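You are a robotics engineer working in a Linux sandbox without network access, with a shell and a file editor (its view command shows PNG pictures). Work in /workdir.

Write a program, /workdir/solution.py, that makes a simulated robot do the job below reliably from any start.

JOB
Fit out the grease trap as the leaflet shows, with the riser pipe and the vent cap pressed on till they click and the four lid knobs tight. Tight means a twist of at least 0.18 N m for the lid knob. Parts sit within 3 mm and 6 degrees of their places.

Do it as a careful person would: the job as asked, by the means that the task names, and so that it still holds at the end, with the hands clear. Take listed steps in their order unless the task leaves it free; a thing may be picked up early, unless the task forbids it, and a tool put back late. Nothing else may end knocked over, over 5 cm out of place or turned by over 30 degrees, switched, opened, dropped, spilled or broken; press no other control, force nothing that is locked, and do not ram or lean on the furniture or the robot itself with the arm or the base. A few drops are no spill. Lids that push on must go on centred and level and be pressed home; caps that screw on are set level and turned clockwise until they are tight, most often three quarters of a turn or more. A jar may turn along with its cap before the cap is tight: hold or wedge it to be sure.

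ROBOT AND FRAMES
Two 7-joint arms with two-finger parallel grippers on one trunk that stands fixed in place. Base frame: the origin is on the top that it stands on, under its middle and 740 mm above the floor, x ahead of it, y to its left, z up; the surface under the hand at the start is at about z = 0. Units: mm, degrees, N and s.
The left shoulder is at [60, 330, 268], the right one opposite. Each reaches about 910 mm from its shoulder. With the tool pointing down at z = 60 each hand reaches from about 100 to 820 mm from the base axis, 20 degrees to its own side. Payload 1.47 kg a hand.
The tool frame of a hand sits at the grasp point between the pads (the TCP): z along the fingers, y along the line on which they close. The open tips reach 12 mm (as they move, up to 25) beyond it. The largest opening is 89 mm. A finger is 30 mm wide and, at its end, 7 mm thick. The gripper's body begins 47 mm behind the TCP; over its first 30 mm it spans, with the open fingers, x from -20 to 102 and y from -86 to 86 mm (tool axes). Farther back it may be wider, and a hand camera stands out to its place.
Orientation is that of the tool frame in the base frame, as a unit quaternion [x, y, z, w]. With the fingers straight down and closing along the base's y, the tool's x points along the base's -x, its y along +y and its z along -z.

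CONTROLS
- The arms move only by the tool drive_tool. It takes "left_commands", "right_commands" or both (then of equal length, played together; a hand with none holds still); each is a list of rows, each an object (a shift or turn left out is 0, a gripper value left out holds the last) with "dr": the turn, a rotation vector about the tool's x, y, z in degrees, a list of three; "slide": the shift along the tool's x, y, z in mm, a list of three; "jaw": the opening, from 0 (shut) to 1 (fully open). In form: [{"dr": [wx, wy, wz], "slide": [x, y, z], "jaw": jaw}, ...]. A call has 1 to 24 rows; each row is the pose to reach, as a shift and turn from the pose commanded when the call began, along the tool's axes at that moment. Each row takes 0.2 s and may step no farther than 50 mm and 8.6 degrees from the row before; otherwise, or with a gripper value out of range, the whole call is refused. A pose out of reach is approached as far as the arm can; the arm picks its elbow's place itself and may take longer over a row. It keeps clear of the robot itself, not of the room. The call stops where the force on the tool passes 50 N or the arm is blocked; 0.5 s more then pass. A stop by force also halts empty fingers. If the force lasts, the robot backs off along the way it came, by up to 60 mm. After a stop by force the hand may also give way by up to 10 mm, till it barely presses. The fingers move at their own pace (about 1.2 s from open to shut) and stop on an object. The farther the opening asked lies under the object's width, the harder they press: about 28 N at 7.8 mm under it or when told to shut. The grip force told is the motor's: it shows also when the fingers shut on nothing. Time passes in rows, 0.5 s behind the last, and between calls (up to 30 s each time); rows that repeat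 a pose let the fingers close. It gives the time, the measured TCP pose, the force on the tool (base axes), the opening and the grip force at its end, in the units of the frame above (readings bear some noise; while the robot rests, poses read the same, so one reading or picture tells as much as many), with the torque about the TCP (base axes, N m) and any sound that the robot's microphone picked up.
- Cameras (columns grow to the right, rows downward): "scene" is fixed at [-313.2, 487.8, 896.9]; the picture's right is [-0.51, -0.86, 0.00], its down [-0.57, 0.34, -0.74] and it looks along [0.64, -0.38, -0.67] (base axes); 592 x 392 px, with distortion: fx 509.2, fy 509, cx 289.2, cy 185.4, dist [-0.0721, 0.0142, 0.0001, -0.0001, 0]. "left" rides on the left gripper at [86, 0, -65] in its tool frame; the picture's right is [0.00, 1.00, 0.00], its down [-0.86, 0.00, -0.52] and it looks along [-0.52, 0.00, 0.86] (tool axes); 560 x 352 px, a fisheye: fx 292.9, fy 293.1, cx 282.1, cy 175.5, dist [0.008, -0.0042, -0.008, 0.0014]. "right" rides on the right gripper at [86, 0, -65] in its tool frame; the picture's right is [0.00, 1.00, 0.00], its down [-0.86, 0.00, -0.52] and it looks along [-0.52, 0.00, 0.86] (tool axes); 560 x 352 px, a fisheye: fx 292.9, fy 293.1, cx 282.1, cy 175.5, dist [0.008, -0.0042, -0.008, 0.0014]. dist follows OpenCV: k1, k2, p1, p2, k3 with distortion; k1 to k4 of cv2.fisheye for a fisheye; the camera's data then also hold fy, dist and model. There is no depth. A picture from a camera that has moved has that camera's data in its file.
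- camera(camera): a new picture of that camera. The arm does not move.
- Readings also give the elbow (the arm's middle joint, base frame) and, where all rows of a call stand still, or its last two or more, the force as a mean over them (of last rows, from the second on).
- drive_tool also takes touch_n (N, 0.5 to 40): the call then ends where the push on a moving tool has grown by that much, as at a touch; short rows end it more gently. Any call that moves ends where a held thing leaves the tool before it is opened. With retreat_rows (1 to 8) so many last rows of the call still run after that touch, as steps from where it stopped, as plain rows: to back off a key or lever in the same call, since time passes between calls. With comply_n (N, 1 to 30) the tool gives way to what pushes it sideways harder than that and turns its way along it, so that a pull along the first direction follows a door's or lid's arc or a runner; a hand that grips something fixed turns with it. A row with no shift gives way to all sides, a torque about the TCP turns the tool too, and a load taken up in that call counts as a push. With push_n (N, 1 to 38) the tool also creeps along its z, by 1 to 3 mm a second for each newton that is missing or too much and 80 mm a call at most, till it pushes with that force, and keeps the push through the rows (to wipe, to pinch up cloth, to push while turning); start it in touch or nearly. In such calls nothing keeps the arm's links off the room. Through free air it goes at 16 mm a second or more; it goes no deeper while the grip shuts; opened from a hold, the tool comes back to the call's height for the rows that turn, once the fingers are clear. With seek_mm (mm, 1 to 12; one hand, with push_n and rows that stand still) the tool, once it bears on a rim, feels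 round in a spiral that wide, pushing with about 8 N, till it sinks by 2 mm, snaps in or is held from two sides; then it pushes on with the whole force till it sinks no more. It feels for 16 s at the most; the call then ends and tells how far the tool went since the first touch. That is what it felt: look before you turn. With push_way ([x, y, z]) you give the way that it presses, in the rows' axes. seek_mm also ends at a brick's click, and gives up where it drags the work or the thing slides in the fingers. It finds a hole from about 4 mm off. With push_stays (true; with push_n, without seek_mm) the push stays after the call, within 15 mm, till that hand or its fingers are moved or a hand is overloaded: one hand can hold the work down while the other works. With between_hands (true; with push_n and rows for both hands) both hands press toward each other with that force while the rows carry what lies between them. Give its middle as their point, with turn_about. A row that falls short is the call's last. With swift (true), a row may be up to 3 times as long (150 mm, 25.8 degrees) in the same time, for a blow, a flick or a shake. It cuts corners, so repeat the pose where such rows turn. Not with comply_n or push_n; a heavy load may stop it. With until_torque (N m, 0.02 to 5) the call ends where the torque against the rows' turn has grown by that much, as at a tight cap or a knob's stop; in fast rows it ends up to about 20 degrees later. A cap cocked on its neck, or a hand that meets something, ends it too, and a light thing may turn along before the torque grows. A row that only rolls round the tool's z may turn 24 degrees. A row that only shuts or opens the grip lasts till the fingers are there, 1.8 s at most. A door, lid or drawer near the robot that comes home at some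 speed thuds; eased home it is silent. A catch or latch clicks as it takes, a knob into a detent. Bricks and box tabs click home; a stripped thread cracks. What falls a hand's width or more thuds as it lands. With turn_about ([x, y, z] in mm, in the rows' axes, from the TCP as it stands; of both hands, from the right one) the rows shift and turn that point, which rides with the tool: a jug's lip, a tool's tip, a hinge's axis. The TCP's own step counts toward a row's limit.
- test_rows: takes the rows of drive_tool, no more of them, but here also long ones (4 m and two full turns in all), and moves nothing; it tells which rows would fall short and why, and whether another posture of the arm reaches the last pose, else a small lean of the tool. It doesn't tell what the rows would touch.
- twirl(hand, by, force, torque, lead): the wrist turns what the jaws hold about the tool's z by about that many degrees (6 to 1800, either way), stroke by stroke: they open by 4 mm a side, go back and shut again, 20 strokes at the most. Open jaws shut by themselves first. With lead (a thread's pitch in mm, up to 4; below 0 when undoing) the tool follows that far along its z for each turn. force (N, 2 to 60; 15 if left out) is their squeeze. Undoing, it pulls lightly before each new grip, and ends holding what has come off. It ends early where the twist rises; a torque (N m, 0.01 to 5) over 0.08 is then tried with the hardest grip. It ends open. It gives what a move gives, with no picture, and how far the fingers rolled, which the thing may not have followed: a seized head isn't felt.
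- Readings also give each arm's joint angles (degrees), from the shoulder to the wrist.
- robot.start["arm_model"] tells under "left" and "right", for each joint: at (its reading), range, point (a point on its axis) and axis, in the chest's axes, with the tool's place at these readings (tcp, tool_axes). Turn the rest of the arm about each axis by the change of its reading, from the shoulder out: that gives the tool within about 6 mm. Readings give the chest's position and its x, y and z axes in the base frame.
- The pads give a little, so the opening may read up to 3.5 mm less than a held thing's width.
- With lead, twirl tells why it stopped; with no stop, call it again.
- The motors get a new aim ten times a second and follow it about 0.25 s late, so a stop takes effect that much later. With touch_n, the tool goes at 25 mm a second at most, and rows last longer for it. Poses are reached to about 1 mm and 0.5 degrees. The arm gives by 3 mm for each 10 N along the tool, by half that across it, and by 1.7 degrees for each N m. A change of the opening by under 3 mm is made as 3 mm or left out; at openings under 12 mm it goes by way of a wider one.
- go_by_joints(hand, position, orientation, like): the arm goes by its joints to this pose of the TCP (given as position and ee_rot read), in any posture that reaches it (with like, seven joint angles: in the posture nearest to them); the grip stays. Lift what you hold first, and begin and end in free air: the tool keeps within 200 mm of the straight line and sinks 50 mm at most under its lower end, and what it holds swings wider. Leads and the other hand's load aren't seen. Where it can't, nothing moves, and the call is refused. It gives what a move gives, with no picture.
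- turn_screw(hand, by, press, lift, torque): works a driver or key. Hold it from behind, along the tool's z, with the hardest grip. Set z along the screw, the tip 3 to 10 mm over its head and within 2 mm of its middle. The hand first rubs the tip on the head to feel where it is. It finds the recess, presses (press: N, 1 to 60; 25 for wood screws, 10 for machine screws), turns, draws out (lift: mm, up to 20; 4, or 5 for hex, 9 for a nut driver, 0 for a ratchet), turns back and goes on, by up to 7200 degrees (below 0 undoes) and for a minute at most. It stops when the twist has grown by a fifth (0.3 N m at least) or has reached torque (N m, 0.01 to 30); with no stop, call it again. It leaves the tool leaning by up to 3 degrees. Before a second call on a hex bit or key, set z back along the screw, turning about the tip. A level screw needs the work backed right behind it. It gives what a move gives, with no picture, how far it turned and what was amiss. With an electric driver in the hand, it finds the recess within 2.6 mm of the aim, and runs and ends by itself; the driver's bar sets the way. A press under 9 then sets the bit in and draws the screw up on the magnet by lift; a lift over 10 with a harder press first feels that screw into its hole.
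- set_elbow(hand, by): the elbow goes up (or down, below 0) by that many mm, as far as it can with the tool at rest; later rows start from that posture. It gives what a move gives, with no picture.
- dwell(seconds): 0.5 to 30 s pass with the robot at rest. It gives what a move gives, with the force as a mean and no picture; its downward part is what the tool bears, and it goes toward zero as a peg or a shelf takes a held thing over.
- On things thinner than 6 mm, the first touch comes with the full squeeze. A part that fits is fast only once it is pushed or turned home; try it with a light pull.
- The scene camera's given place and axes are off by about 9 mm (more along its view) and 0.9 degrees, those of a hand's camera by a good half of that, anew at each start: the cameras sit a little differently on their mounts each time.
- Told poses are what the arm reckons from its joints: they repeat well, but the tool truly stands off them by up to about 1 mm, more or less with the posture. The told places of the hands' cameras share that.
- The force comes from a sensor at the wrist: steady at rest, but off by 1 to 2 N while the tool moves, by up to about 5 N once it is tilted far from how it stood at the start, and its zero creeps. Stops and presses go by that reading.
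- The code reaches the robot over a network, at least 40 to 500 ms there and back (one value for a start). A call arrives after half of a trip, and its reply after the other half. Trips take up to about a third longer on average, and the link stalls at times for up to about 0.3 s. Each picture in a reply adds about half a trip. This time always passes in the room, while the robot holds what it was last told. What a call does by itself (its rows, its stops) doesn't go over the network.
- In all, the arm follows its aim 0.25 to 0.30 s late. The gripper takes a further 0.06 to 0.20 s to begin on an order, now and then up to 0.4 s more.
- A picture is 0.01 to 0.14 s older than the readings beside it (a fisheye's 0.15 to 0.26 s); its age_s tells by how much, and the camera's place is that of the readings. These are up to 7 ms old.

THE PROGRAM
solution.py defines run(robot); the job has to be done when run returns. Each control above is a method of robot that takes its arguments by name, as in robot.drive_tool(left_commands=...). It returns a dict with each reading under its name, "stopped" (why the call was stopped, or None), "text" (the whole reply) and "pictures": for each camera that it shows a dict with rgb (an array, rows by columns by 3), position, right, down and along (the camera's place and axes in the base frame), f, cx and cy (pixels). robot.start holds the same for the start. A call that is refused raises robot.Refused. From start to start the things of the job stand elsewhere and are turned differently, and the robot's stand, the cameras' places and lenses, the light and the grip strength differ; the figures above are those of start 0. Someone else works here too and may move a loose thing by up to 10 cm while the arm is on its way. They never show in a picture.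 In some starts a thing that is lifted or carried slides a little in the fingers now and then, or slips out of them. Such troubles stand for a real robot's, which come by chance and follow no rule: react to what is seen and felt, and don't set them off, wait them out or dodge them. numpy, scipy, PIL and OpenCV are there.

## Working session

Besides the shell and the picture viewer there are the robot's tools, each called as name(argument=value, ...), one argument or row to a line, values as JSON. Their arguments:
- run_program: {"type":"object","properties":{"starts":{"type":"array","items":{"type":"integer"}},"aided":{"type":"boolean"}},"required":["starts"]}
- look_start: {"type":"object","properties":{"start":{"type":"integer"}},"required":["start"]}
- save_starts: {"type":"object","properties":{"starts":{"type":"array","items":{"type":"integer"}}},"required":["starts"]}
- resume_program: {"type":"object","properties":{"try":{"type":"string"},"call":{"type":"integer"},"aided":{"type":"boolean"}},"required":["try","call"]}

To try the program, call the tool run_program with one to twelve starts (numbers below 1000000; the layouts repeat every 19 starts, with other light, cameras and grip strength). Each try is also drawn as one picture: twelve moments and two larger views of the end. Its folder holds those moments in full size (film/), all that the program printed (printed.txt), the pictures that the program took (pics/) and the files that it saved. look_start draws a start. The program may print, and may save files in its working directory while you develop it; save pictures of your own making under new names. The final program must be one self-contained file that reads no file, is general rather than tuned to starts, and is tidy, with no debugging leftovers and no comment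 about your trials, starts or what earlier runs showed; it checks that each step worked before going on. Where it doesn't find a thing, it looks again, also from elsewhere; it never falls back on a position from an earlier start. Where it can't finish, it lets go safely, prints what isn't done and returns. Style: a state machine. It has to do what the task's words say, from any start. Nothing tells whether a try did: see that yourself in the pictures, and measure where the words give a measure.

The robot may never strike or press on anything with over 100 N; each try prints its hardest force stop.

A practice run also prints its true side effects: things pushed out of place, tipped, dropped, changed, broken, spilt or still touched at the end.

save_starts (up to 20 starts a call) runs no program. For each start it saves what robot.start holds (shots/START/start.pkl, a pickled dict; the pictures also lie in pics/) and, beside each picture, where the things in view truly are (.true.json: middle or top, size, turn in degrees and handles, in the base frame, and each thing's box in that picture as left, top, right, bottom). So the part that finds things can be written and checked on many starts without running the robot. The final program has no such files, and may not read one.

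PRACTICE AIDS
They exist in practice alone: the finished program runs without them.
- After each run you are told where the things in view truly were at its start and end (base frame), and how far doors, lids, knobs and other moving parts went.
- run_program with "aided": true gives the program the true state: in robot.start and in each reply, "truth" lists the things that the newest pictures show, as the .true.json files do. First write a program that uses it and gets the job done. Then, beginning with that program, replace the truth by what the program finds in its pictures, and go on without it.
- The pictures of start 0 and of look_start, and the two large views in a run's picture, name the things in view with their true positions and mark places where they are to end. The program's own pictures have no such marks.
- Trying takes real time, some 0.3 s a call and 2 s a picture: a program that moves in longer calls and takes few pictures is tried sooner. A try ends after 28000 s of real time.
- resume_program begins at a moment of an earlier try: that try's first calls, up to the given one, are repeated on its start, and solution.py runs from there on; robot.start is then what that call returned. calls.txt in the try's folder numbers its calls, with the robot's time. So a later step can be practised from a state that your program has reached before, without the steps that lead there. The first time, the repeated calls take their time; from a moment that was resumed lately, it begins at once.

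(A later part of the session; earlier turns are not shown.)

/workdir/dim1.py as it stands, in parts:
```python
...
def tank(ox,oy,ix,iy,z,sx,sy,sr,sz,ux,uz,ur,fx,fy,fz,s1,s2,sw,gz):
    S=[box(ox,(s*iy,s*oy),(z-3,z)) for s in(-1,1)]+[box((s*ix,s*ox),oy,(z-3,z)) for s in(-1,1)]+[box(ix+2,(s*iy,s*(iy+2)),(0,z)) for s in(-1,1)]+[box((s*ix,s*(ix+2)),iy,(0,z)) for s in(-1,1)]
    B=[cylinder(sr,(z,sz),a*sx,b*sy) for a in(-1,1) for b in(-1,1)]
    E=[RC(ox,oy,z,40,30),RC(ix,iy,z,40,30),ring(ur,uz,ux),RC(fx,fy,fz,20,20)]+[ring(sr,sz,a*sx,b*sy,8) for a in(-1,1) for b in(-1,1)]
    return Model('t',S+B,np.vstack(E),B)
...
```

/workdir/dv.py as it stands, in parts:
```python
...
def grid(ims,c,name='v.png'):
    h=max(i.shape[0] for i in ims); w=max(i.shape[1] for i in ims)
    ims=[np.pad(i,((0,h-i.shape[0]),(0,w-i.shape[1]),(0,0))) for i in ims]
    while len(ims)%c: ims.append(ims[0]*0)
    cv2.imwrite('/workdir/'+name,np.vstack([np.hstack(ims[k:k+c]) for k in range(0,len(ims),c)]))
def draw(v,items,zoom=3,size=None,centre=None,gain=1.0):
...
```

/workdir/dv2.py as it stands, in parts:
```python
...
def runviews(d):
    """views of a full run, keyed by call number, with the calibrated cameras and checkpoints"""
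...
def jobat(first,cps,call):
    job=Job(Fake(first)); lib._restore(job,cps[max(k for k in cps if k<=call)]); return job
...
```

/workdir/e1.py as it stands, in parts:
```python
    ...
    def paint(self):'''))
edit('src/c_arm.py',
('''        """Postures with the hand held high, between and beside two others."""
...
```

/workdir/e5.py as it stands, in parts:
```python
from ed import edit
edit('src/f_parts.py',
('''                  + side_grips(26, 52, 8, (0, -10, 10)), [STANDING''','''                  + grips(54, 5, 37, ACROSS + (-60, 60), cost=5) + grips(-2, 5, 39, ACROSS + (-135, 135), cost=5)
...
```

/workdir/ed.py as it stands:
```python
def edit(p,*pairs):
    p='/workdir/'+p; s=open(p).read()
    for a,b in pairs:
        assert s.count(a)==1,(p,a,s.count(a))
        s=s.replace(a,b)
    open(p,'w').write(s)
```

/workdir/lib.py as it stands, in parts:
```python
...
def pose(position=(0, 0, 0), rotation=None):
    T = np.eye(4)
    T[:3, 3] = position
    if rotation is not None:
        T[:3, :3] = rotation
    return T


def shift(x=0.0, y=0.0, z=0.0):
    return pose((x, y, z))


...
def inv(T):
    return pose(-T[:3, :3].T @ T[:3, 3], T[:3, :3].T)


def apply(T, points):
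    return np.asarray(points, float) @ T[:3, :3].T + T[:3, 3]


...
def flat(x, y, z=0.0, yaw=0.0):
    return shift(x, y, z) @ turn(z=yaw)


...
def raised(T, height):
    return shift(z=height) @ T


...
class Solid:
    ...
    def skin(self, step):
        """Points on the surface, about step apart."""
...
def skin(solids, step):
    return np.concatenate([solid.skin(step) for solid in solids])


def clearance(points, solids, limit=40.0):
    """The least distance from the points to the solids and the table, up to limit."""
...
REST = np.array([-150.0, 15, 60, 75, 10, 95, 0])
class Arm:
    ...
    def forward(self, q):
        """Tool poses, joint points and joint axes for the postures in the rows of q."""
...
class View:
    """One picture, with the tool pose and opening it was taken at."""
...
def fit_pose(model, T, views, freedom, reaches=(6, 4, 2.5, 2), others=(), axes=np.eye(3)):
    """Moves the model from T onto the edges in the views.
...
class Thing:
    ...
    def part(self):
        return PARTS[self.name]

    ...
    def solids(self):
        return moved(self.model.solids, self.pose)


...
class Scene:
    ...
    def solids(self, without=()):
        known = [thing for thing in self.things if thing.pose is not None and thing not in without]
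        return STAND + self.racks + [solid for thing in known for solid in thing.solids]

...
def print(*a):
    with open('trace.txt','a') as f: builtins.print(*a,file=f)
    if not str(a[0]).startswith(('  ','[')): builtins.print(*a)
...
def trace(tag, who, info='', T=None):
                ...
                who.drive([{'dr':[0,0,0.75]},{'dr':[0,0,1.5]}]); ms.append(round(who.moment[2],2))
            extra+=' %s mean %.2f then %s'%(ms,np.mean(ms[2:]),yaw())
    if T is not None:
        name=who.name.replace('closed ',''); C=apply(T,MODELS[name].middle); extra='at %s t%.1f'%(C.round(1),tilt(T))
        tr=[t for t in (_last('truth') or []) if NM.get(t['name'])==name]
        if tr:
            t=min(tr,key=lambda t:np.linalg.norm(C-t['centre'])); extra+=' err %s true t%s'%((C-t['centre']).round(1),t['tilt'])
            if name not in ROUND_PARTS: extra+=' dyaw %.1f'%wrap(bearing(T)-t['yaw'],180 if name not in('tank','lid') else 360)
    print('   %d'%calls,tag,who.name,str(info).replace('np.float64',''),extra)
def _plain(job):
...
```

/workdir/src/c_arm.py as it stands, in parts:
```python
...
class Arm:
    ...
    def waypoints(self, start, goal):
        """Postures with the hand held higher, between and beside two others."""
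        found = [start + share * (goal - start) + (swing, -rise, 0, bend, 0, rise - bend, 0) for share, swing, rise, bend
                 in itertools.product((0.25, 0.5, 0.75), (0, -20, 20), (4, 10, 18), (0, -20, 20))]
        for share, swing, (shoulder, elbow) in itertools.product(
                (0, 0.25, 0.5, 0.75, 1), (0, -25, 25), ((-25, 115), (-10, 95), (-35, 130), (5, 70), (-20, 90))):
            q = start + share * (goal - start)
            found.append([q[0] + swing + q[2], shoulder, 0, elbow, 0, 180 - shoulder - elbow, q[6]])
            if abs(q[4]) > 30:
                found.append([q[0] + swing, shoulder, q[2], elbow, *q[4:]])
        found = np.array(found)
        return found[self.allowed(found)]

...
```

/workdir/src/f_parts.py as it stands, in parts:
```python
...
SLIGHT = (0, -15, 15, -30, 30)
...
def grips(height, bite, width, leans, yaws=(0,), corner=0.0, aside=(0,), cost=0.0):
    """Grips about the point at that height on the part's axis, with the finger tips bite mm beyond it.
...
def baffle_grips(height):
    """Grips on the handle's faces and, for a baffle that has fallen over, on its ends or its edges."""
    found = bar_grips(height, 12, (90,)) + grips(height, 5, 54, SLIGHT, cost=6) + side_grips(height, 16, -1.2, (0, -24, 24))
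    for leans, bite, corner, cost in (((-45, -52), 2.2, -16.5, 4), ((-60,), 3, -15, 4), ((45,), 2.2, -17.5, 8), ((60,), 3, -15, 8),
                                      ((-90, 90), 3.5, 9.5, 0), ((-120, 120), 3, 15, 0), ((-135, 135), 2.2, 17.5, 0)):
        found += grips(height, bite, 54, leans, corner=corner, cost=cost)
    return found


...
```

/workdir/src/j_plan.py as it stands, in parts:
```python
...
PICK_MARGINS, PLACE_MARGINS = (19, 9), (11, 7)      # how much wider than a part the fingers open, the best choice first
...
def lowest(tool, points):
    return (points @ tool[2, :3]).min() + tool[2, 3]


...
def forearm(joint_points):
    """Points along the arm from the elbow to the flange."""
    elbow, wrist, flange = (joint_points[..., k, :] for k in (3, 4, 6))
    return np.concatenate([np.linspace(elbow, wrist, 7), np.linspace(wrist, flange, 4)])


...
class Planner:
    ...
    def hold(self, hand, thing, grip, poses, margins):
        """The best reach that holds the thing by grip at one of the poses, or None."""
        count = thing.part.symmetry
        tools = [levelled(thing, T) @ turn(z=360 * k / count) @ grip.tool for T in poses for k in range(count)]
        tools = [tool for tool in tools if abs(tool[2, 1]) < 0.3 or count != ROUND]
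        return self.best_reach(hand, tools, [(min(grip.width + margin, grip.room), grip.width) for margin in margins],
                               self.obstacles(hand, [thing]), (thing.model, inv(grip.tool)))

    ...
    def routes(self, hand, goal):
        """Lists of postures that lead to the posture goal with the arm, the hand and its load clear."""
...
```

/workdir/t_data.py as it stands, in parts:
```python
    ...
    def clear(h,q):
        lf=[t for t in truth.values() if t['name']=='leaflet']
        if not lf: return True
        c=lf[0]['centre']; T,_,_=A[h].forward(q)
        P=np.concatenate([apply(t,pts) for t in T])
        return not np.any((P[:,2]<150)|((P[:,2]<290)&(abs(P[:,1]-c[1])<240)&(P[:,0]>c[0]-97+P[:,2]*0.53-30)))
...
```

```bash
cd /workdir && sed -n 119,182p runs/031_start59/trace.txt | sed 's/array//g; s/ true t/ T/; s/  */ /g' | cut -c1-220; echo; sed -n 119,140p runs/031_start73/trace.txt | sed 's/array//g; s/ true t/ T/; s/  */ /g' | cut -c1-220
```

```text
DONE inlet baffle [([285.0, -165.0, 62.0], -90.0, 0)] setbacks 0 plans 1
[231 t554 cpu104] LOCATE outlet baffle
 237 inspect outlet baffle [(0.38, 0.55), (0.17, 0.29), (0.07, 0.17), (0.33, 0.55)] at [356.5 146.6 57. ] t0.0 err [-0.5 0.6 0. ] T0 dyaw 0.2
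[237 t566 cpu107] PLAN outlet baffle
 plan outlet baffle left lean 0 w 54 cost 8.8 (0.9 1.9) op 73 65 seat+0 [ 284. -260. 13.] tilt 0
[237 t566 cpu107] PICK outlet baffle
 242 refit outlet baffle (0.6, 1.0, 0.6) at [356.3 147.1 57. ] t0.0 err [-0.7 1.1 0. ] T0 dyaw 0.3
 245 gripped left 56.0 
[247 t590 cpu107] INSERT outlet baffle
 250 load outlet baffle [(0.59, [-0.5, 0.1, 1.1, 0.0, -0.0, 0.0]), (0.62, [-0.4, 0.2, 0.8, 0.0, -0.5, 0.1])] at [ 284.3 -260.8 233. ] t0.2 err [ 0.3 0.2 -1. ] T0 dyaw -0.2
 250 refit tank (0.81, 1.0, 3.1) at [ 285.5 -207.4 67. ] t0.0 err [0.5 2.6 0. ] T0 dyaw -0.1
 254 load outlet baffle [(0.58, [-0.3, 0.1, 0.4, -0.0, -0.0, 0.1]), (0.63, [-0.1, -0.1, -0.0, 0.0, -0.5, -0.1])] at [ 285.8 -257.8 178.3] t0.2 err [ 0.8 -0.8 -1.7] T0 dyaw -0.2
 254 refit tank (0.64, 1.0, 13.3) at [ 285.6 -194.5 67. ] t0.0 err [ 0.6 15.5 0. ] T0 dyaw 0.1
 256 inserted left ((-1.8), ([-0.6, 0.4, 2.7])) 
[259 t612 cpu108] VERIFY outlet baffle
 265 refit tank (0.49, 0.98, 1.8) at [ 285. -195.6 67. ] t0.0 err [-0. 14.4 0. ] T0 dyaw -0.1
 265 refit outlet baffle (0.28, 0.67, 20.7) at [ 285.8 -254.7 62.9] t12.6 err [ 0.8 -5.7 2.9] T6 dyaw -0.9
Setback in VERIFY: the outlet baffle is not seen to sit right
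[265 t626 cpu108] RECOVER outlet baffle
[265 t626 cpu108] VERIFY outlet baffle
 274 refit tank (0.46, 0.99, 0.5) at [ 284.7 -195.9 67. ] t0.0 err [-0.3 14.1 0. ] T0 dyaw -0.1
 274 refit outlet baffle (0.29, 0.75, 37.4) at [ 287. -263. 65.5] t22.6 err [ 2. -14. 5.5] T6 dyaw 0.1
Setback in VERIFY: the outlet baffle is not seen to sit right
[274 t643 cpu109] RECOVER outlet baffle
[274 t643 cpu109] LOCATE outlet baffle
 280 inspect outlet baffle [(0.15, 0.62), (0.08, 0.2)] at [ 294.2 -323. 4. ] t87.1 err [ 9.2 -74. -56. ] T6 dyaw 0.2
 286 inspect outlet baffle [(0.0, 0.24), (0.26, 0.35)] at [ 272.4 -217.1 120.4] t129.6 err [-12.6 31.9 60.4] T6 dyaw 82.7
 294 inspect outlet baffle [(0.02, 0.1), (0.24, 0.36)] at [ 288.1 -292.6 104.6] t101.1 err [ 3.1 -43.6 44.6] T6 dyaw -52.5
[294 t683 cpu118] PLAN outlet baffle
[294 t683 cpu120] DRAG outlet baffle
 294 drag left (([ 282.19, -256.11, 208.41]), 0, ([31.82, 31.82, 0. ])) 
 298 dragged left (([ 281.9, -256. , 168.3]), ([-0.2, 0.2, 0.7]), '') 
[300 t701 cpu120] LOCATE outlet baffle
 313 inspect outlet baffle [(0.14, 0.37), (0.0, 0.15), (0.36, 0.62), (0.05, 0.19), (0.13, 0.2)] at [ 284.8 -251.8 58.9] t3.0 err [-0.2 -2.8 -1.1] T6 dyaw -0.1
 319 inspect outlet baffle [(0.4, 0.7), (0.14, 0.45), (0.31, 0.52)] at [ 283.3 -323.9 4. ] t87.1 err [ -1.7 -74.9 -56. ] T6 dyaw 0.0
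 329 inspect outlet baffle [(0.0, 0.09)] at [ 284.2 -324.1 4. ] t87.1 err [ -0.8 -75.1 -56. ] T6 dyaw -1.1
[329 t766 cpu131] PLAN outlet baffle
 plan outlet baffle right lean -52 w 54 cost 19.1 (6.8 2.6) op 73 65 seat+15 [ 285. -246. 28.] tilt 0
[329 t766 cpu131] PICK outlet baffle
Setback in PICK: the right hand was stopped on its way down: stopped in row 6 (right hand): the force on the tool changed by as much as was asked; the commanded pose now lies on the row's line, as far along as the tool g
[335 t790 cpu131] RECOVER outlet baffle
[336 t791 cpu131] LOCATE outlet baffle
 342 inspect outlet baffle [(0.0, 0.09), (0.02, 0.13)] at [ 300.7 -317.7 55.1] t122.6 err [ 15.7 -68.7 -4.9] T6 dyaw 19.4
 352 inspect outlet baffle [(0.03, 0.09), (0.01, 0.24), (0.38, 0.55)] at [ 284.5 -245.4 61.3] t11.7 err [-0.5 3.6 1.3] T6 dyaw -0.8
 358 inspect outlet baffle [(0.38, 0.63)] at [ 285.2 -250.5 59.2] t4.3 err [ 0.2 -1.5 -0.8] T6 dyaw -0.5
[358 t829 cpu142] PLAN outlet baffle
 plan outlet baffle left lean 0 w 54 cost 10.9 (2.6 1.8) op 73 65 seat+0 [ 285. -246. 13.] tilt 0
[358 t829 cpu143] PICK outlet baffle
 367 refit outlet baffle (0.72, 1.0, 2.8) at [ 284.3 -248.9 59.2] t4.3 err [-0.7 0.1 -0.8] T6 dyaw 0.3
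 370 gripped left 56.0 
[372 t867 cpu143] INSERT outlet baffle
 375 load outlet baffle [(0.46, [-0.2, -0.6, 1.5, 0.0, -0.0, -0.4]), (0.61, [-1.3, 0.1, -0.1, -0.3, -3.7, -0.5])] at [ 284.8 -247.3 234.5] t3.7 err [-0.2 -1.3 0.5] T1 dyaw 0.1
 375 refit tank (0.81, 0.98, 2.6) at [ 284.8 -193.3 67. ] t0.0 err [-0.2 16.7 0. ] T0 dyaw -0.0
 379 load outlet baffle [(0.63, [-0.0, 0.0, 0.0, 0.0, 0.0, -0.0]), (0.68, [0.8, -0.1, 0.5, 0.4, 1.5, 0.3])] at [ 284.9 -242.9 179.1] t0.3 err [-0.1 -0.9 -0.9] T2 dyaw 0.2
 379 refit tank (0.71, 0.96, 4.9) at [ 285.1 -188.6 67. ] t0.0 err [ 0.1 21.4 0. ] T0 dyaw 0.0
 381 inserted left ((-0.2), ([-0.5, 0. , 1. ])) 
[384 t892 cpu143] VERIFY outlet baffle
 390 refit tank (0.42, 0.98, 2.8) at [ 284.8 -190.9 67. ] t0.0 err [-0.2 19.1 0. ] T0 dyaw -0.2
 390 refit outlet baffle (0.23, 0.18, 38.2) at [ 287.4 -223.2 63. ] t23.1 err [ 1.4 22.8 4. ] T11 dyaw 0.3
Setback in VERIFY: the outlet baffle is not seen to sit right
[390 t904 cpu144] RECOVER outlet baffle
[390 t904 cpu144] VERIFY outlet baffle
 399 refit tank (0.39, 0.99, 1.6) at [ 284.5 -191.8 67. ] t0.0 err [-0.5 18.2 0. ] T0 dyaw 0.0
 399 refit outlet baffle (0.24, 0.29, 21.6) at [ 285.5 -232.4 60.5] t13.4 err [-0.5 13.6 1.5] T11 dyaw -0.3

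[223 t500 cpu124] LOCATE outlet baffle
 229 inspect outlet baffle [(0.35, 0.59), (0.16, 0.31), (0.08, 0.23), (0.35, 0.59)] at [357.4 146.1 57. ] t0.0 err [ 0.4 0.1 -0. ] T0 dyaw 0.3
[229 t511 cpu127] PLAN outlet baffle
 plan outlet baffle left lean 0 w 54 cost 8.8 (0.9 1.9) op 73 65 seat+0 [ 286. -260. 13.] tilt 0
[229 t511 cpu127] PICK outlet baffle
 234 refit outlet baffle (0.7, 1.0, 0.9) at [358. 146.3 57. ] t0.0 err [1. 0.3 0. ] T0 dyaw -0.1
 237 gripped left 55.9 
[239 t534 cpu127] INSERT outlet baffle
 242 load outlet baffle [(0.64, [-0.3, 0.8, 0.0, 0.0, -0.0, 0.1]), (0.68, [-0.1, 0.5, -0.6, -0.1, -0.6, 0.0])] at [ 286.8 -259.7 233.9] t0.0 err [ 1.8 0.3 -0.1] T0 dyaw -0.1
 242 refit tank (0.81, 1.0, 1.1) at [ 286.4 -209.3 67. ] t0.0 err [1.4 0.7 0. ] T0 dyaw -0.0
 246 load outlet baffle [(0.65, [-0.0, -0.1, 0.1, 0.0, -0.0, -0.1]), (0.68, [0.1, -0.3, -0.5, -0.2, -0.5, -0.3])] at [ 286.1 -259.2 178.6] t0.0 err [ 1.1 -0.2 -0.4] T0 dyaw -0.0
 246 refit tank (0.77, 1.0, 1.1) at [ 286.3 -208.3 67. ] t0.0 err [1.3 1.7 0. ] T0 dyaw 0.1
 248 inserted left ((16.6), ([ 0. , -1.3, -1.4])) 
 250 load outlet baffle [(0.59, [-3.1, -0.3, 3.0, -0.0, 0.0, -0.1]), (0.59, [-2.6, 0.1, -1.0, 0.1, -4.9, 0.0])] at [ 286. -262.5 74.9] t0.3 err [ 1. -2.5 -3.1] T1 dyaw -0.1
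 250 refit tank (0.72, 1.0, 1.8) at [ 286.6 -209.6 67. ] t0.0 err [1.6 0.4 0. ] T0 dyaw -0.1
 251 eased left ((-3.8), ([ 0.1, -0.9, 7.9])) 
[255 t562 cpu128] VERIFY outlet baffle
 261 refit tank (0.62, 1.0, 1.5) at [ 285.8 -209.4 67. ] t0.0 err [0.8 0.6 0. ] T0 dyaw 0.1
 261 refit outlet baffle (0.62, 1.0, 1.5) at [ 287. -259.4 60.8] t0.3 err [1. 0.6 0.8] T0 dyaw 0.1
 261 verify outlet baffle (([ 1.16, -0.05, 0.49]), 0.3, 0.0) 
[261 t574 cpu128] CHOOSE outlet baffle
DONE outlet baffle [([286.0, -260.0, 60.0], -90.0, 0)] setbacks 0 plans 1
```

```bash
cd /workdir && grep -H "plan .*baffle" runs/023_*/trace.txt | sed 's/runs.//; s/.trace.txt//; s/  */ /g' | cut -c1-120 | head -40; cat > t37.py <<'E'
from dv2 import *
V,cps,R,first=runviews('runs/031_start59')
out=[]
job=jobat(first,cps,247); th=job.scene.tank; m=th.model
for c in (250,254,262,265):
    v=V[c]
    out.append(draw(v,[(m,flat(285,-210,0,-90))],1.25,(560,352),(280,176),gain=1.0))
grid(out,2)
E
python3 t37.py
```

```text
(no output)
```

View /workdir/v.png

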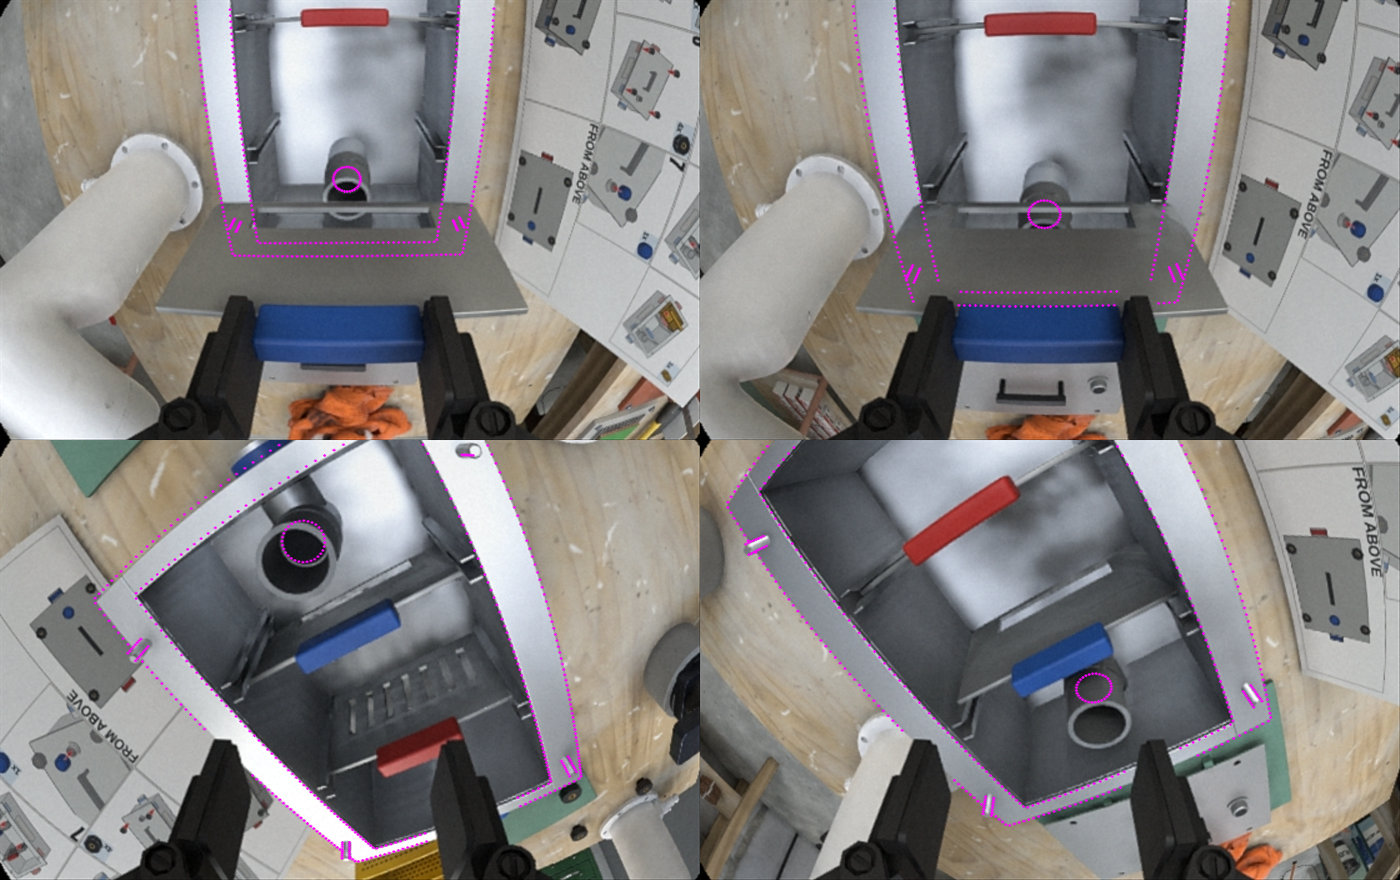

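```bash
cd /workdir && grep -H -A1 "PLAN .*baffle" runs/023_*/trace.txt | grep plan | sed 's/runs.//; s/.trace.txt//; s/  */ /g' | cut -c1-120 | head -40; cat > t37.py <<'E'
from dv2 import *
for d,c in(('031_start59',237),('031_start73',229)):
    V,cps,R,first=runviews('runs/'+d)
    job=jobat(first,cps,c); th=job.thing; P=job.planner; P.refused.clear()
    seats=[job.scene.tank.pose@raised(s,1.25) for s in th.part.seats]
    for g in th.part.grips[:11]:
        print(d,g.lean,g.width,g.cost,[(None if not a else round(a.cost,1),None if not b else round(b.cost,1)) for h in job.hands for a,b in[(P.hold(h,th,g,[th.pose],PICK_MARGINS),P.hold(h,th,g,seats,PLACE_MARGINS))]])
E
python3 t37.py | sed 's/np.float64//g'
```

```text
023_start58- plan left lean 0 w 12 cost 4.6 (1.5 3.1) op 31 23 seat [334. 285. 13.] tilt 0
023_start58- plan left lean 0 w 12 cost 11.5 (1.6 8.4) op 31 19 seat [335. 190. 13.] tilt 0
023_start59- plan left lean 0 w 12 cost 2.5 (1.3 1.2) op 31 23 seat [ 284. -165. 13.] tilt 0
023_start59- plan left lean 0 w 12 cost 10.6 (1.0 8.1) op 31 19 seat [ 284. -260. 13.] tilt 0
023_start62- plan left lean 0 w 12 cost 2.5 (1.3 1.3) op 31 23 seat [ 284. -167. 13.] tilt 0
023_start62- plan left lean 0 w 12 cost 10.6 (0.9 8.1) op 31 19 seat [ 285. -261. 13.] tilt 0
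023_start65- plan left lean 0 w 12 cost 2.8 (1.8 1.0) op 31 23 seat [ 336. -115. 13.] tilt 0
023_start65- plan left lean 0 w 12 cost 11.0 (1.6 7.9) op 31 19 seat [ 335. -211. 13.] tilt 0
023_start68- plan left lean 0 w 12 cost 2.3 (1.3 1.0) op 31 23 seat [ 334. -166. 13.] tilt 0
023_start68- plan left lean 0 w 12 cost 11.5 (0.9 9.1) op 31 19 seat [ 334. -261. 13.] tilt 0
023_start69- plan left lean 0 w 12 cost 3.4 (1.8 1.1) op 31 23 seat [354. -92. 13.] tilt 0
023_start69- plan left lean 0 w 12 cost 11.4 (1.5 8.4) op 31 19 seat [259. -91. 13.] tilt 0
023_start71- plan left lean 0 w 12 cost 2.8 (1.9 0.9) op 31 23 seat [335. 35. 13.] tilt 0
023_start71- plan left lean 0 w 12 cost 11.0 (1.6 7.9) op 31 19 seat [335. -60. 13.] tilt 0
023_start73- plan left lean 0 w 12 cost 2.5 (1.3 1.2) op 31 23 seat [ 285. -165. 13.] tilt 0
023_start73- plan left lean 0 w 12 cost 10.6 (0.9 8.1) op 31 19 seat [ 286. -260. 13.] tilt 0
023_start75- plan left lean 0 w 12 cost 2.8 (1.8 1.0) op 31 23 seat [ 335. -116. 13.] tilt 0
023_start75- plan left lean 0 w 12 cost 10.6 (1.2 7.9) op 31 19 seat [ 336. -211. 13.] tilt 0
023_start79- plan left lean 0 w 12 cost 2.8 (1.8 1.0) op 31 23 seat [ 335. -116. 13.] tilt 0
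023_start79- plan left lean 0 w 12 cost 10.6 (1.2 7.9) op 31 19 seat [ 336. -211. 13.] tilt 0
023_start80- plan left lean 0 w 12 cost 2.5 (1.3 1.2) op 31 23 seat [ 285. -166. 13.] tilt 0
023_start80- plan left lean 0 w 12 cost 10.6 (0.9 8.1) op 31 19 seat [ 285. -260. 13.] tilt 0
031_start59 0 12 0.0 [((0.9), None), ((0.9), None)]
031_start59 0 12 1.5 [((0.9), (8.1)), ((0.9), (11.6))]
031_start59 -15 12 3.0 [((1.5), None), ((1.2), None)]
031_start59 15 12 3.0 [((1.7), None), ((1.2), None)]
031_start59 -30 12 4.5 [((1.9), None), ((1.9), None)]
031_start59 30 12 4.5 [((1.6), None), ((1.5), None)]
031_start59 0 54 6.0 [((0.9), (1.9)), ((0.9), (4.4))]
031_start59 -15 54 7.5 [((1.4), (1.7)), ((1.2), (3.1))]
031_start59 15 54 7.5 [((1.6), (1.7)), ((1.2), (3.4))]
031_start59 -30 54 9.0 [((1.8), (2.4)), ((1.9), (1.6))]
031_start59 30 54 9.0 [((1.6), (1.8)), ((1.5), (1.8))]
031_start73 0 12 0.0 [((0.9), None), ((0.9), None)]
031_start73 0 12 1.5 [((0.9), (8.1)), ((0.9), (11.5))]
031_start73 -15 12 3.0 [((1.5), None), ((1.2), None)]
031_start73 15 12 3.0 [((1.6), None), ((1.2), None)]
031_start73 -30 12 4.5 [((1.8), None), ((1.9), None)]
031_start73 30 12 4.5 [((1.6), None), ((1.5), None)]
031_start73 0 54 6.0 [((0.9), (1.9)), ((0.9), (4.3))]
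031_start73 -15 54 7.5 [((1.4), (1.7)), ((1.2), (3.1))]
031_start73 15 54 7.5 [((1.5), (1.7)), ((1.2), (3.4))]
031_start73 -30 54 9.0 [((1.8), (2.4)), ((1.9), (1.6))]
031_start73 30 54 9.0 [((1.6), (1.8)), ((1.5), (1.8))]
```

```bash
cd /workdir && f() { sed -n $2p runs/031_start$1/trace.txt | sed 's/array//g; s/ true t/ T/; s/  */ /g' | cut -c1-200; echo; }; f 62 180,196; f 65 189,217; f 73 22,34; f 73 268,280
```

```text
[353 t751 cpu111] LOCATE knob
 359 inspect knob [(0.56, 0.72), (0.06, 0.22), (0.35, 0.72)] at [ 18.2 -96.3 10. ] t0.0 err [ 0.2 -0.3 0. ] T0
[359 t761 cpu112] PLAN knob
 plan knob left lean 15 w 27 cost 10.7 (5.7 3.0) op 46 38 seat+0 [ 370. -110. 125.] tilt 0
[359 t761 cpu121] PICK knob
 370 refit knob (0.03, 0.02, 1.4) at [ 18.1 -94.9 10. ] t0.0 err [-42.9 43.1 0. ] T0
Setback in PICK: the knob is no longer where it was
[370 t798 cpu121] RECOVER knob
[371 t800 cpu121] LOCATE knob
 383 inspect knob [(0.5, 0.72), (0.06, 0.2), (0.0, 0.02)] at [ 61.3 -138.3 10. ] t0.0 err [ 0.3 -0.3 0. ] T0
 396 inspect knob [(0.46, 0.71), (0.22, 0.65), (0.33, 0.71)] at [ 61.1 -138.7 10. ] t0.0 err [ 0.1 -0.7 0. ] T0
[396 t852 cpu123] PLAN knob
 plan knob left lean 0 w 27 cost 5.2 (2.4 2.7) op 46 38 seat+0 [ 370. -110. 125.] tilt 0
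[396 t852 cpu127] PICK knob
 400 refit knob (0.67, 0.92, 0.6) at [ 60.5 -139.1 10. ] t0.0 err [-0.5 -1.1 0. ] T0
 403 gripped left 27.1 
[405 t875 cpu127] INSERT knob

[321 t775 cpu257] LOCATE knob
 332 inspect knob [(0.39, 0.74), (0.37, 0.74)] at [ 16.1 128.3 10. ] t0.0 err [0.1 0.3 0. ] T0
[332 t798 cpu259] PLAN knob
 plan knob right lean -15 w 27 cost 7.2 (2.2 3.0) op 46 38 seat+0 [ 420. -260. 124.] tilt 0
[332 t798 cpu267] PICK knob
Setback in PICK: there is no clear way for the left hand
[332 t798 cpu279] RECOVER knob
[332 t798 cpu279] LOCATE knob
 340 inspect knob [(0.42, 0.77), (0.39, 0.77)] at [ 16.2 128.4 10. ] t0.0 err [0.2 0.4 0. ] T0
[340 t833 cpu281] PLAN knob
 plan knob right lean 15 w 27 cost 10.0 (4.2 2.0) op 46 38 seat+0 [250. -60. 124.] tilt 0
[340 t833 cpu292] PICK knob
Setback in PICK: there is no clear way for the left hand
[340 t833 cpu305] RECOVER knob
[340 t833 cpu305] LOCATE knob
 348 inspect knob [(0.41, 0.76), (0.39, 0.76)] at [ 16. 128.4 10. ] t0.0 err [-0. 0.4 0. ] T0
[348 t870 cpu306] PLAN knob
 plan knob right lean -15 w 27 cost 10.4 (4.4 2.2) op 46 38 seat+0 [420. -60. 124.] tilt 0
[348 t870 cpu318] PICK knob
Setback in PICK: there is no clear way for the left hand
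[348 t870 cpu331] RECOVER knob
[348 t870 cpu331] LOCATE knob
 356 inspect knob [(0.4, 0.74), (0.38, 0.75)] at [ 16.1 128.4 10. ] t0.0 err [0.1 0.4 0. ] T0
[356 t908 cpu332] PLAN knob
 plan knob left lean -45 w 27 cost 18.2 (9.2 4.5) op 46 38 seat+0 [250. -60. 124.] tilt 0
[356 t908 cpu342] PICK knob
 361 refit knob (0.6, 0.48, 0.7) at [ 16.1 129.1 10. ] t0.0 err [0.1 1.1 0. ] T0
 364 gripped left 25.8 
[366 t939 cpu343] INSERT knob

 plan riser right lean 45 w 37 cost 13.0 (6.2 2.3) op 56 48 spot [556. 264. -0.] tilt 0
[60 t134 cpu56] PICK riser
 61 refused right (([75., 34., 0., 81., -0., 65., 75.]), ([ 79., 10., 0., 119., -66., 25., 88.])) 
 63 refused right (([ 78., 12., 1., 110., -50., 39., 85.]), ([ 79., 10., 0., 119., -66., 25., 88.])) 
 65 refused right (([ 78., 8., 1., 112., -53., 39., 86.]), ([ 79., 10., 0., 119., -66., 25., 88.])) 
Setback in PICK: there is no clear way for the right hand
[65 t151 cpu56] RECOVER riser
[65 t151 cpu56] LOCATE riser
 73 inspect riser [(0.4, 0.5), (0.07, 0.14), (0.03, 0.1), (0.3, 0.5)] at [217. 277.1 19.3] t90.0 err [0. 0.1 0.3] T92
 73 way riser (3.0, (7.0)) at [217. 277.1 19.3] t90.0 err [0. 0.1 0.3] T92
[73 t167 cpu58] PLAN riser
 plan riser right lean -60 w 37 cost 14.9 (5.8 3.1) op 56 48 spot [556. 264. 0.] tilt 0
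[73 t167 cpu71] PICK riser

[945 t1862 cpu247] LOCATE knob
 952 inspect knob [(0.41, 0.78), (0.07, 0.23), (0.39, 0.78)] at [ 94.7 236.1 10. ] t0.0 err [-0.3 0.1 0. ] T0
[952 t1877 cpu248] PLAN knob
 plan knob right lean 30 w 27 cost 9.8 (3.3 3.5) op 46 38 seat+0 [ 370. -109. 125.] tilt 0
[952 t1877 cpu256] PICK knob
Setback in PICK: the right hand was stopped on its way down: the pose is out of reach
[956 t1896 cpu256] RECOVER knob
[957 t1897 cpu256] LOCATE knob
 965 inspect knob [(0.4, 0.77), (0.07, 0.23), (0.38, 0.77)] at [ 94.5 236. 10. ] t0.0 err [-0.5 -0. 0. ] T0
[965 t1913 cpu258] PLAN knob
 plan knob right lean 30 w 27 cost 12.0 (5.5 3.5) op 46 38 seat+0 [ 370. -109. 125.] tilt 0
[965 t1913 cpu267] PICK knob
 970 refit knob (0.66, 0.95, 1.0) at [ 94.2 236.9 10. ] t0.0 err [-0.8 0.9 0. ] T0
```

```bash
cd /workdir && cat > t37.py <<'E'
from dv2 import *
V,cps,R,first=runviews('runs/031_start65')
for c in (332,340,348):
    job=jobat(first,cps,c); P=job.planner; h=job.hands[0]
    print(c,h.joints.round(),h.tool[:3,3].round(),[x.parked for x in job.hands],job.hands[1].joints.round())
    obstacles=P.obstacles(h,[None],idle_parked=False); pts=h.skin(24)
    def room(q):
        tools,joints,_=h.arm.forward(q)
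        return [(round(clearance(forearm(j),obstacles,86)-56),round(clearance(apply(T,pts),obstacles,40)),round(lowest(T,pts)-112)) for T,j in zip(tools,joints)]
    print(room(np.linspace(h.joints,REST,14)))
    t=time.time(); print(next(P.routes(h,REST),None),time.time()-t)
E
python3 t37.py | sed 's/np.float64//g'
```

```text
332 [ 61. -77.  59. 153.  39.  90. -96.] [-61. 132. 179.] [False, True] [-146.   13.   54.   75.   12.   95.   -1.]
[(30, 40, 39), (10, 6, 52), (-31, -12, 68), (-13, 32, 86), (30, 40, 108), (30, 40, 131), (30, 40, 156), (30, 40, 181), (30, 40, 207), (30, 40, 231), (30, 40, 253), (30, 40, 272), (30, 40, 286), (30, 40, 295)]
None 4.168725490570068
340 [ 62. -76.  59. 153.  39.  89. -95.] [-62. 132. 179.] [False, True] [-146.   13.   54.   75.   12.   95.   -1.]
[(30, 40, 38), (10, 6, 52), (-31, -12, 68), (-13, 31, 86), (30, 40, 107), (30, 40, 131), (30, 40, 155), (30, 40, 181), (30, 40, 206), (30, 40, 231), (30, 40, 253), (30, 40, 271), (30, 40, 286), (30, 40, 295)]
None 4.169369697570801
348 [ 62. -76.  59. 153.  39.  89. -95.] [-62. 132. 178.] [False, True] [-146.   13.   54.   75.   12.   95.   -1.]
[(30, 40, 38), (9, 5, 51), (-32, -13, 67), (-14, 32, 86), (30, 40, 107), (30, 40, 130), (30, 40, 155), (30, 40, 181), (30, 40, 207), (30, 40, 231), (30, 40, 253), (30, 40, 272), (30, 40, 286), (30, 40, 295)]
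None 4.1977620124816895
```

```bash
cd /workdir && python3 - <<'E'
from ed import edit
edit('src/c_arm.py',("""        for share, swing, (shoulder, elbow) in itertools.product(
""","""        found += [q + (swing, 0, 0, 0, 0, 0, 0) for q in (start, goal) for swing in (-90, -60, -30, 30, 60, 90)]
        for share, swing, (shoulder, elbow) in itertools.product(
"""))
edit('src/f_parts.py',("grips(height, 5, 54, SLIGHT, cost=6)","grips(height, 5, 54, SLIGHT, cost=14)"))
E
python3 t37.py | sed 's/np.float64//g' | grep -v "^\[("; cat > t38.py <<'E'
from dv2 import *
for d,cs in (('031_start59',(227,231,250,254)),('028_start69',(370,374,378,389,393,489,493,497)),('031_start73',(242,246,250,215,219))):
  V,cps,R,first=runviews('runs/'+d)
  for c in cs:
    if c not in V: continue
    job=jobat(first,cps,c-1); th=job.scene.tank; v=V[c]; h=[h for h in job.hands if h.name==v.hand][0]
    v=View(v.camera,v.rgb,v.tool,v.opening,h.load_solids); t=[t for t in V[c].truth if 'tank' in t['name']][0]
    Tt=flat(*t['centre'][:2],0,t['yaw']); out=[]
    for f in (20,0.8,0.4,0.25):
        o=[]
        for off in((0,0),(2,0)):
            T,s=fit_pose(th.model,Tt@shift(*off),[v],np.array([f,f,0,0,0,f]),(8,5,3,2,2),job.scene.solids([th]))
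            o.append((inv(Tt)@T)[:2,3].round(1).tolist())
        out.append(o)
    print(d,c,out)
E
python3 t38.py
```

```text
332 [ 61. -77.  59. 153.  39.  90. -96.] [-61. 132. 179.] [False, True] [-146.   13.   54.   75.   12.   95.   -1.]
None 4.610294580459595
340 [ 62. -76.  59. 153.  39.  89. -95.] [-62. 132. 179.] [False, True] [-146.   13.   54.   75.   12.   95.   -1.]
None 4.601548433303833
348 [ 62. -76.  59. 153.  39.  89. -95.] [-62. 132. 178.] [False, True] [-146.   13.   54.   75.   12.   95.   -1.]
None 4.629275798797607
031_start59 231 [[[0.1, -0.4], [0.1, -0.4]], [[0.1, -0.4], [0.1, -0.4]], [[0.1, -0.4], [0.3, -0.4]], [[0.1, -0.3], [0.6, -0.3]]]
031_start59 250 [[[-2.5, 0.5], [-0.4, 0.5]], [[-0.0, 0.5], [2.0, 0.5]], [[-0.0, 0.5], [2.0, 0.5]], [[-0.0, 0.4], [2.0, 0.4]]]
031_start59 254 [[[-15.5, 0.6], [-15.5, 0.6]], [[-0.0, 0.6], [2.0, 0.6]], [[-0.0, 0.5], [2.0, 0.5]], [[-0.0, 0.4], [2.0, 0.4]]]
028_start69 370 [[[-0.0, 0.4], [-0.0, 0.4]], [[-0.0, 0.4], [0.3, 0.3]], [[0.0, 0.3], [0.8, 0.2]], [[0.0, 0.2], [1.6, 0.2]]]
028_start69 374 [[[-1.1, 0.5], [0.9, 0.5]], [[-0.0, 0.5], [2.0, 0.5]], [[-0.0, 0.5], [2.0, 0.5]], [[-0.0, 0.4], [2.0, 0.4]]]
028_start69 378 [[[-2.0, 0.8], [0.0, 0.8]], [[-0.0, 0.8], [2.0, 0.8]], [[0.0, 0.8], [2.0, 0.7]], [[0.0, 0.6], [2.0, 0.6]]]
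028_start69 389 [[[-1.6, 0.5], [0.4, 0.6]], [[-0.0, 0.5], [2.0, 0.5]], [[-0.0, 0.4], [2.0, 0.4]], [[-0.0, 0.4], [2.0, 0.4]]]
028_start69 393 [[[-1.7, 1.0], [0.2, 1.0]], [[-0.0, 1.0], [2.0, 1.0]], [[-0.0, 0.9], [2.0, 0.9]], [[-0.0, 0.8], [2.0, 0.8]]]
028_start69 489 [[[-0.4, -0.7], [-0.4, -0.7]], [[-0.4, -0.6], [-0.3, -0.7]], [[-0.3, -0.4], [-0.0, -0.4]], [[-0.3, -0.3], [1.0, -0.1]]]
028_start69 493 [[[-0.3, -0.5], [-0.3, -0.5]], [[-0.3, -0.5], [-0.2, -0.5]], [[-0.3, -0.4], [-0.0, -0.4]], [[-0.2, -0.3], [0.6, -0.2]]]
028_start69 497 [[[-0.4, -0.7], [-0.4, -0.7]], [[-0.4, -0.7], [-0.4, -0.7]], [[-0.4, -0.5], [-0.2, -0.5]], [[-0.3, -0.3], [1.3, -0.2]]]
031_start73 242 [[[-0.7, 1.4], [1.5, 1.4]], [[-0.0, 1.3], [2.0, 1.3]], [[-0.0, 1.2], [2.0, 1.3]], [[-0.0, 1.1], [2.0, 1.1]]]
031_start73 246 [[[-0.8, 1.4], [1.0, 1.3]], [[-0.0, 1.3], [2.0, 1.3]], [[-0.0, 1.2], [2.0, 1.2]], [[-0.0, 1.1], [2.0, 1.1]]]
031_start73 250 [[[-0.4, 1.6], [-0.4, 1.6]], [[-0.3, 1.6], [0.1, 1.6]], [[-0.2, 1.6], [1.4, 1.6]], [[-0.1, 1.5], [1.9, 1.5]]]
```

```bash
cd /workdir && cat > t37.py <<'E'
from dv2 import *
V,cps,R,first=runviews('runs/031_start65')
for c in (332,):
    job=jobat(first,cps,c); P=job.planner; h=job.hands[0]
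    obstacles=P.obstacles(h,[None],idle_parked=False); pts=h.skin(24)
    print(h.arm.low,h.arm.high)
    def room(q):
        tools,joints,_=h.arm.forward(q)
        return [(round(clearance(forearm(j),obstacles,86)-56),round(clearance(apply(T,pts),obstacles,40)),round(lowest(T,pts)-112),T[:3,3].round().tolist()) for T,j in zip(tools,joints)]
    for s in range(0,-100,-10): print(s,room([h.joints+(s,0,0,0,0,0,0)]))
    print(R[329][1],R[330][1],[R[k][0] for k in range(321,333)])
    for k in range(321,333):
        if R[k][0]=='go_by_joints': print(R[k][1]['hand'],np.round(R[k][1]['like']),np.round(R[k][1]['position']))
E
python3 t37.py | sed 's/np.float64//g' | cut -c1-200
```

```text
[-175. -116. -175.   -3. -175.  -95. -175.] [175. 118. 175. 181. 175. 178. 175.]
0 [(30, 40, 39, [-61.0, 132.0, 179.0])]
-10 [(30, 29, 39, [-25.0, 114.0, 179.0])]
-20 [(14, 8, 39, [14.0, 102.0, 179.0])]
-30 [(20, -2, 39, [54.0, 98.0, 179.0])]
-40 [(30, 19, 39, [95.0, 100.0, 179.0])]
-50 [(30, 40, 39, [134.0, 110.0, 179.0])]
-60 [(30, 40, 39, [171.0, 126.0, 179.0])]
-70 [(30, 40, 39, [205.0, 148.0, 179.0])]
-80 [(30, 40, 39, [234.0, 176.0, 179.0])]
-90 [(30, 40, 39, [258.0, 209.0, 179.0])]
{'hand': 'left', 'position': [(-46.111029160069336), (183.2760830879692), (259.6986308084902)], 'like': [(88.11837651368022), (-62.25457747406665), (16.575), (153.17005528297076), (20.649832224650105)
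right [-56.  -5.  30.  97.   5.  90. -26.] [ 466. -500.  373.]
right [-150.   15.   60.   75.   10.   95.    0.] [  58. -836.  438.]
left [-91.   2.  41.  94.  12.  90.   9.] [392. 654. 354.]
left [-36.  -9.  27. 114.  12.  84.  18.] [458. 342. 292.]
left [ 73. -32.   0. 154.  13.  72.  38.] [ 83.  87. 179.]
left [ 88. -62.  17. 153.  21.  96.   3.] [-46. 183. 260.]
left [ 59. -81.  60. 152.  41.  92. -99.] [-61. 132. 179.]
```

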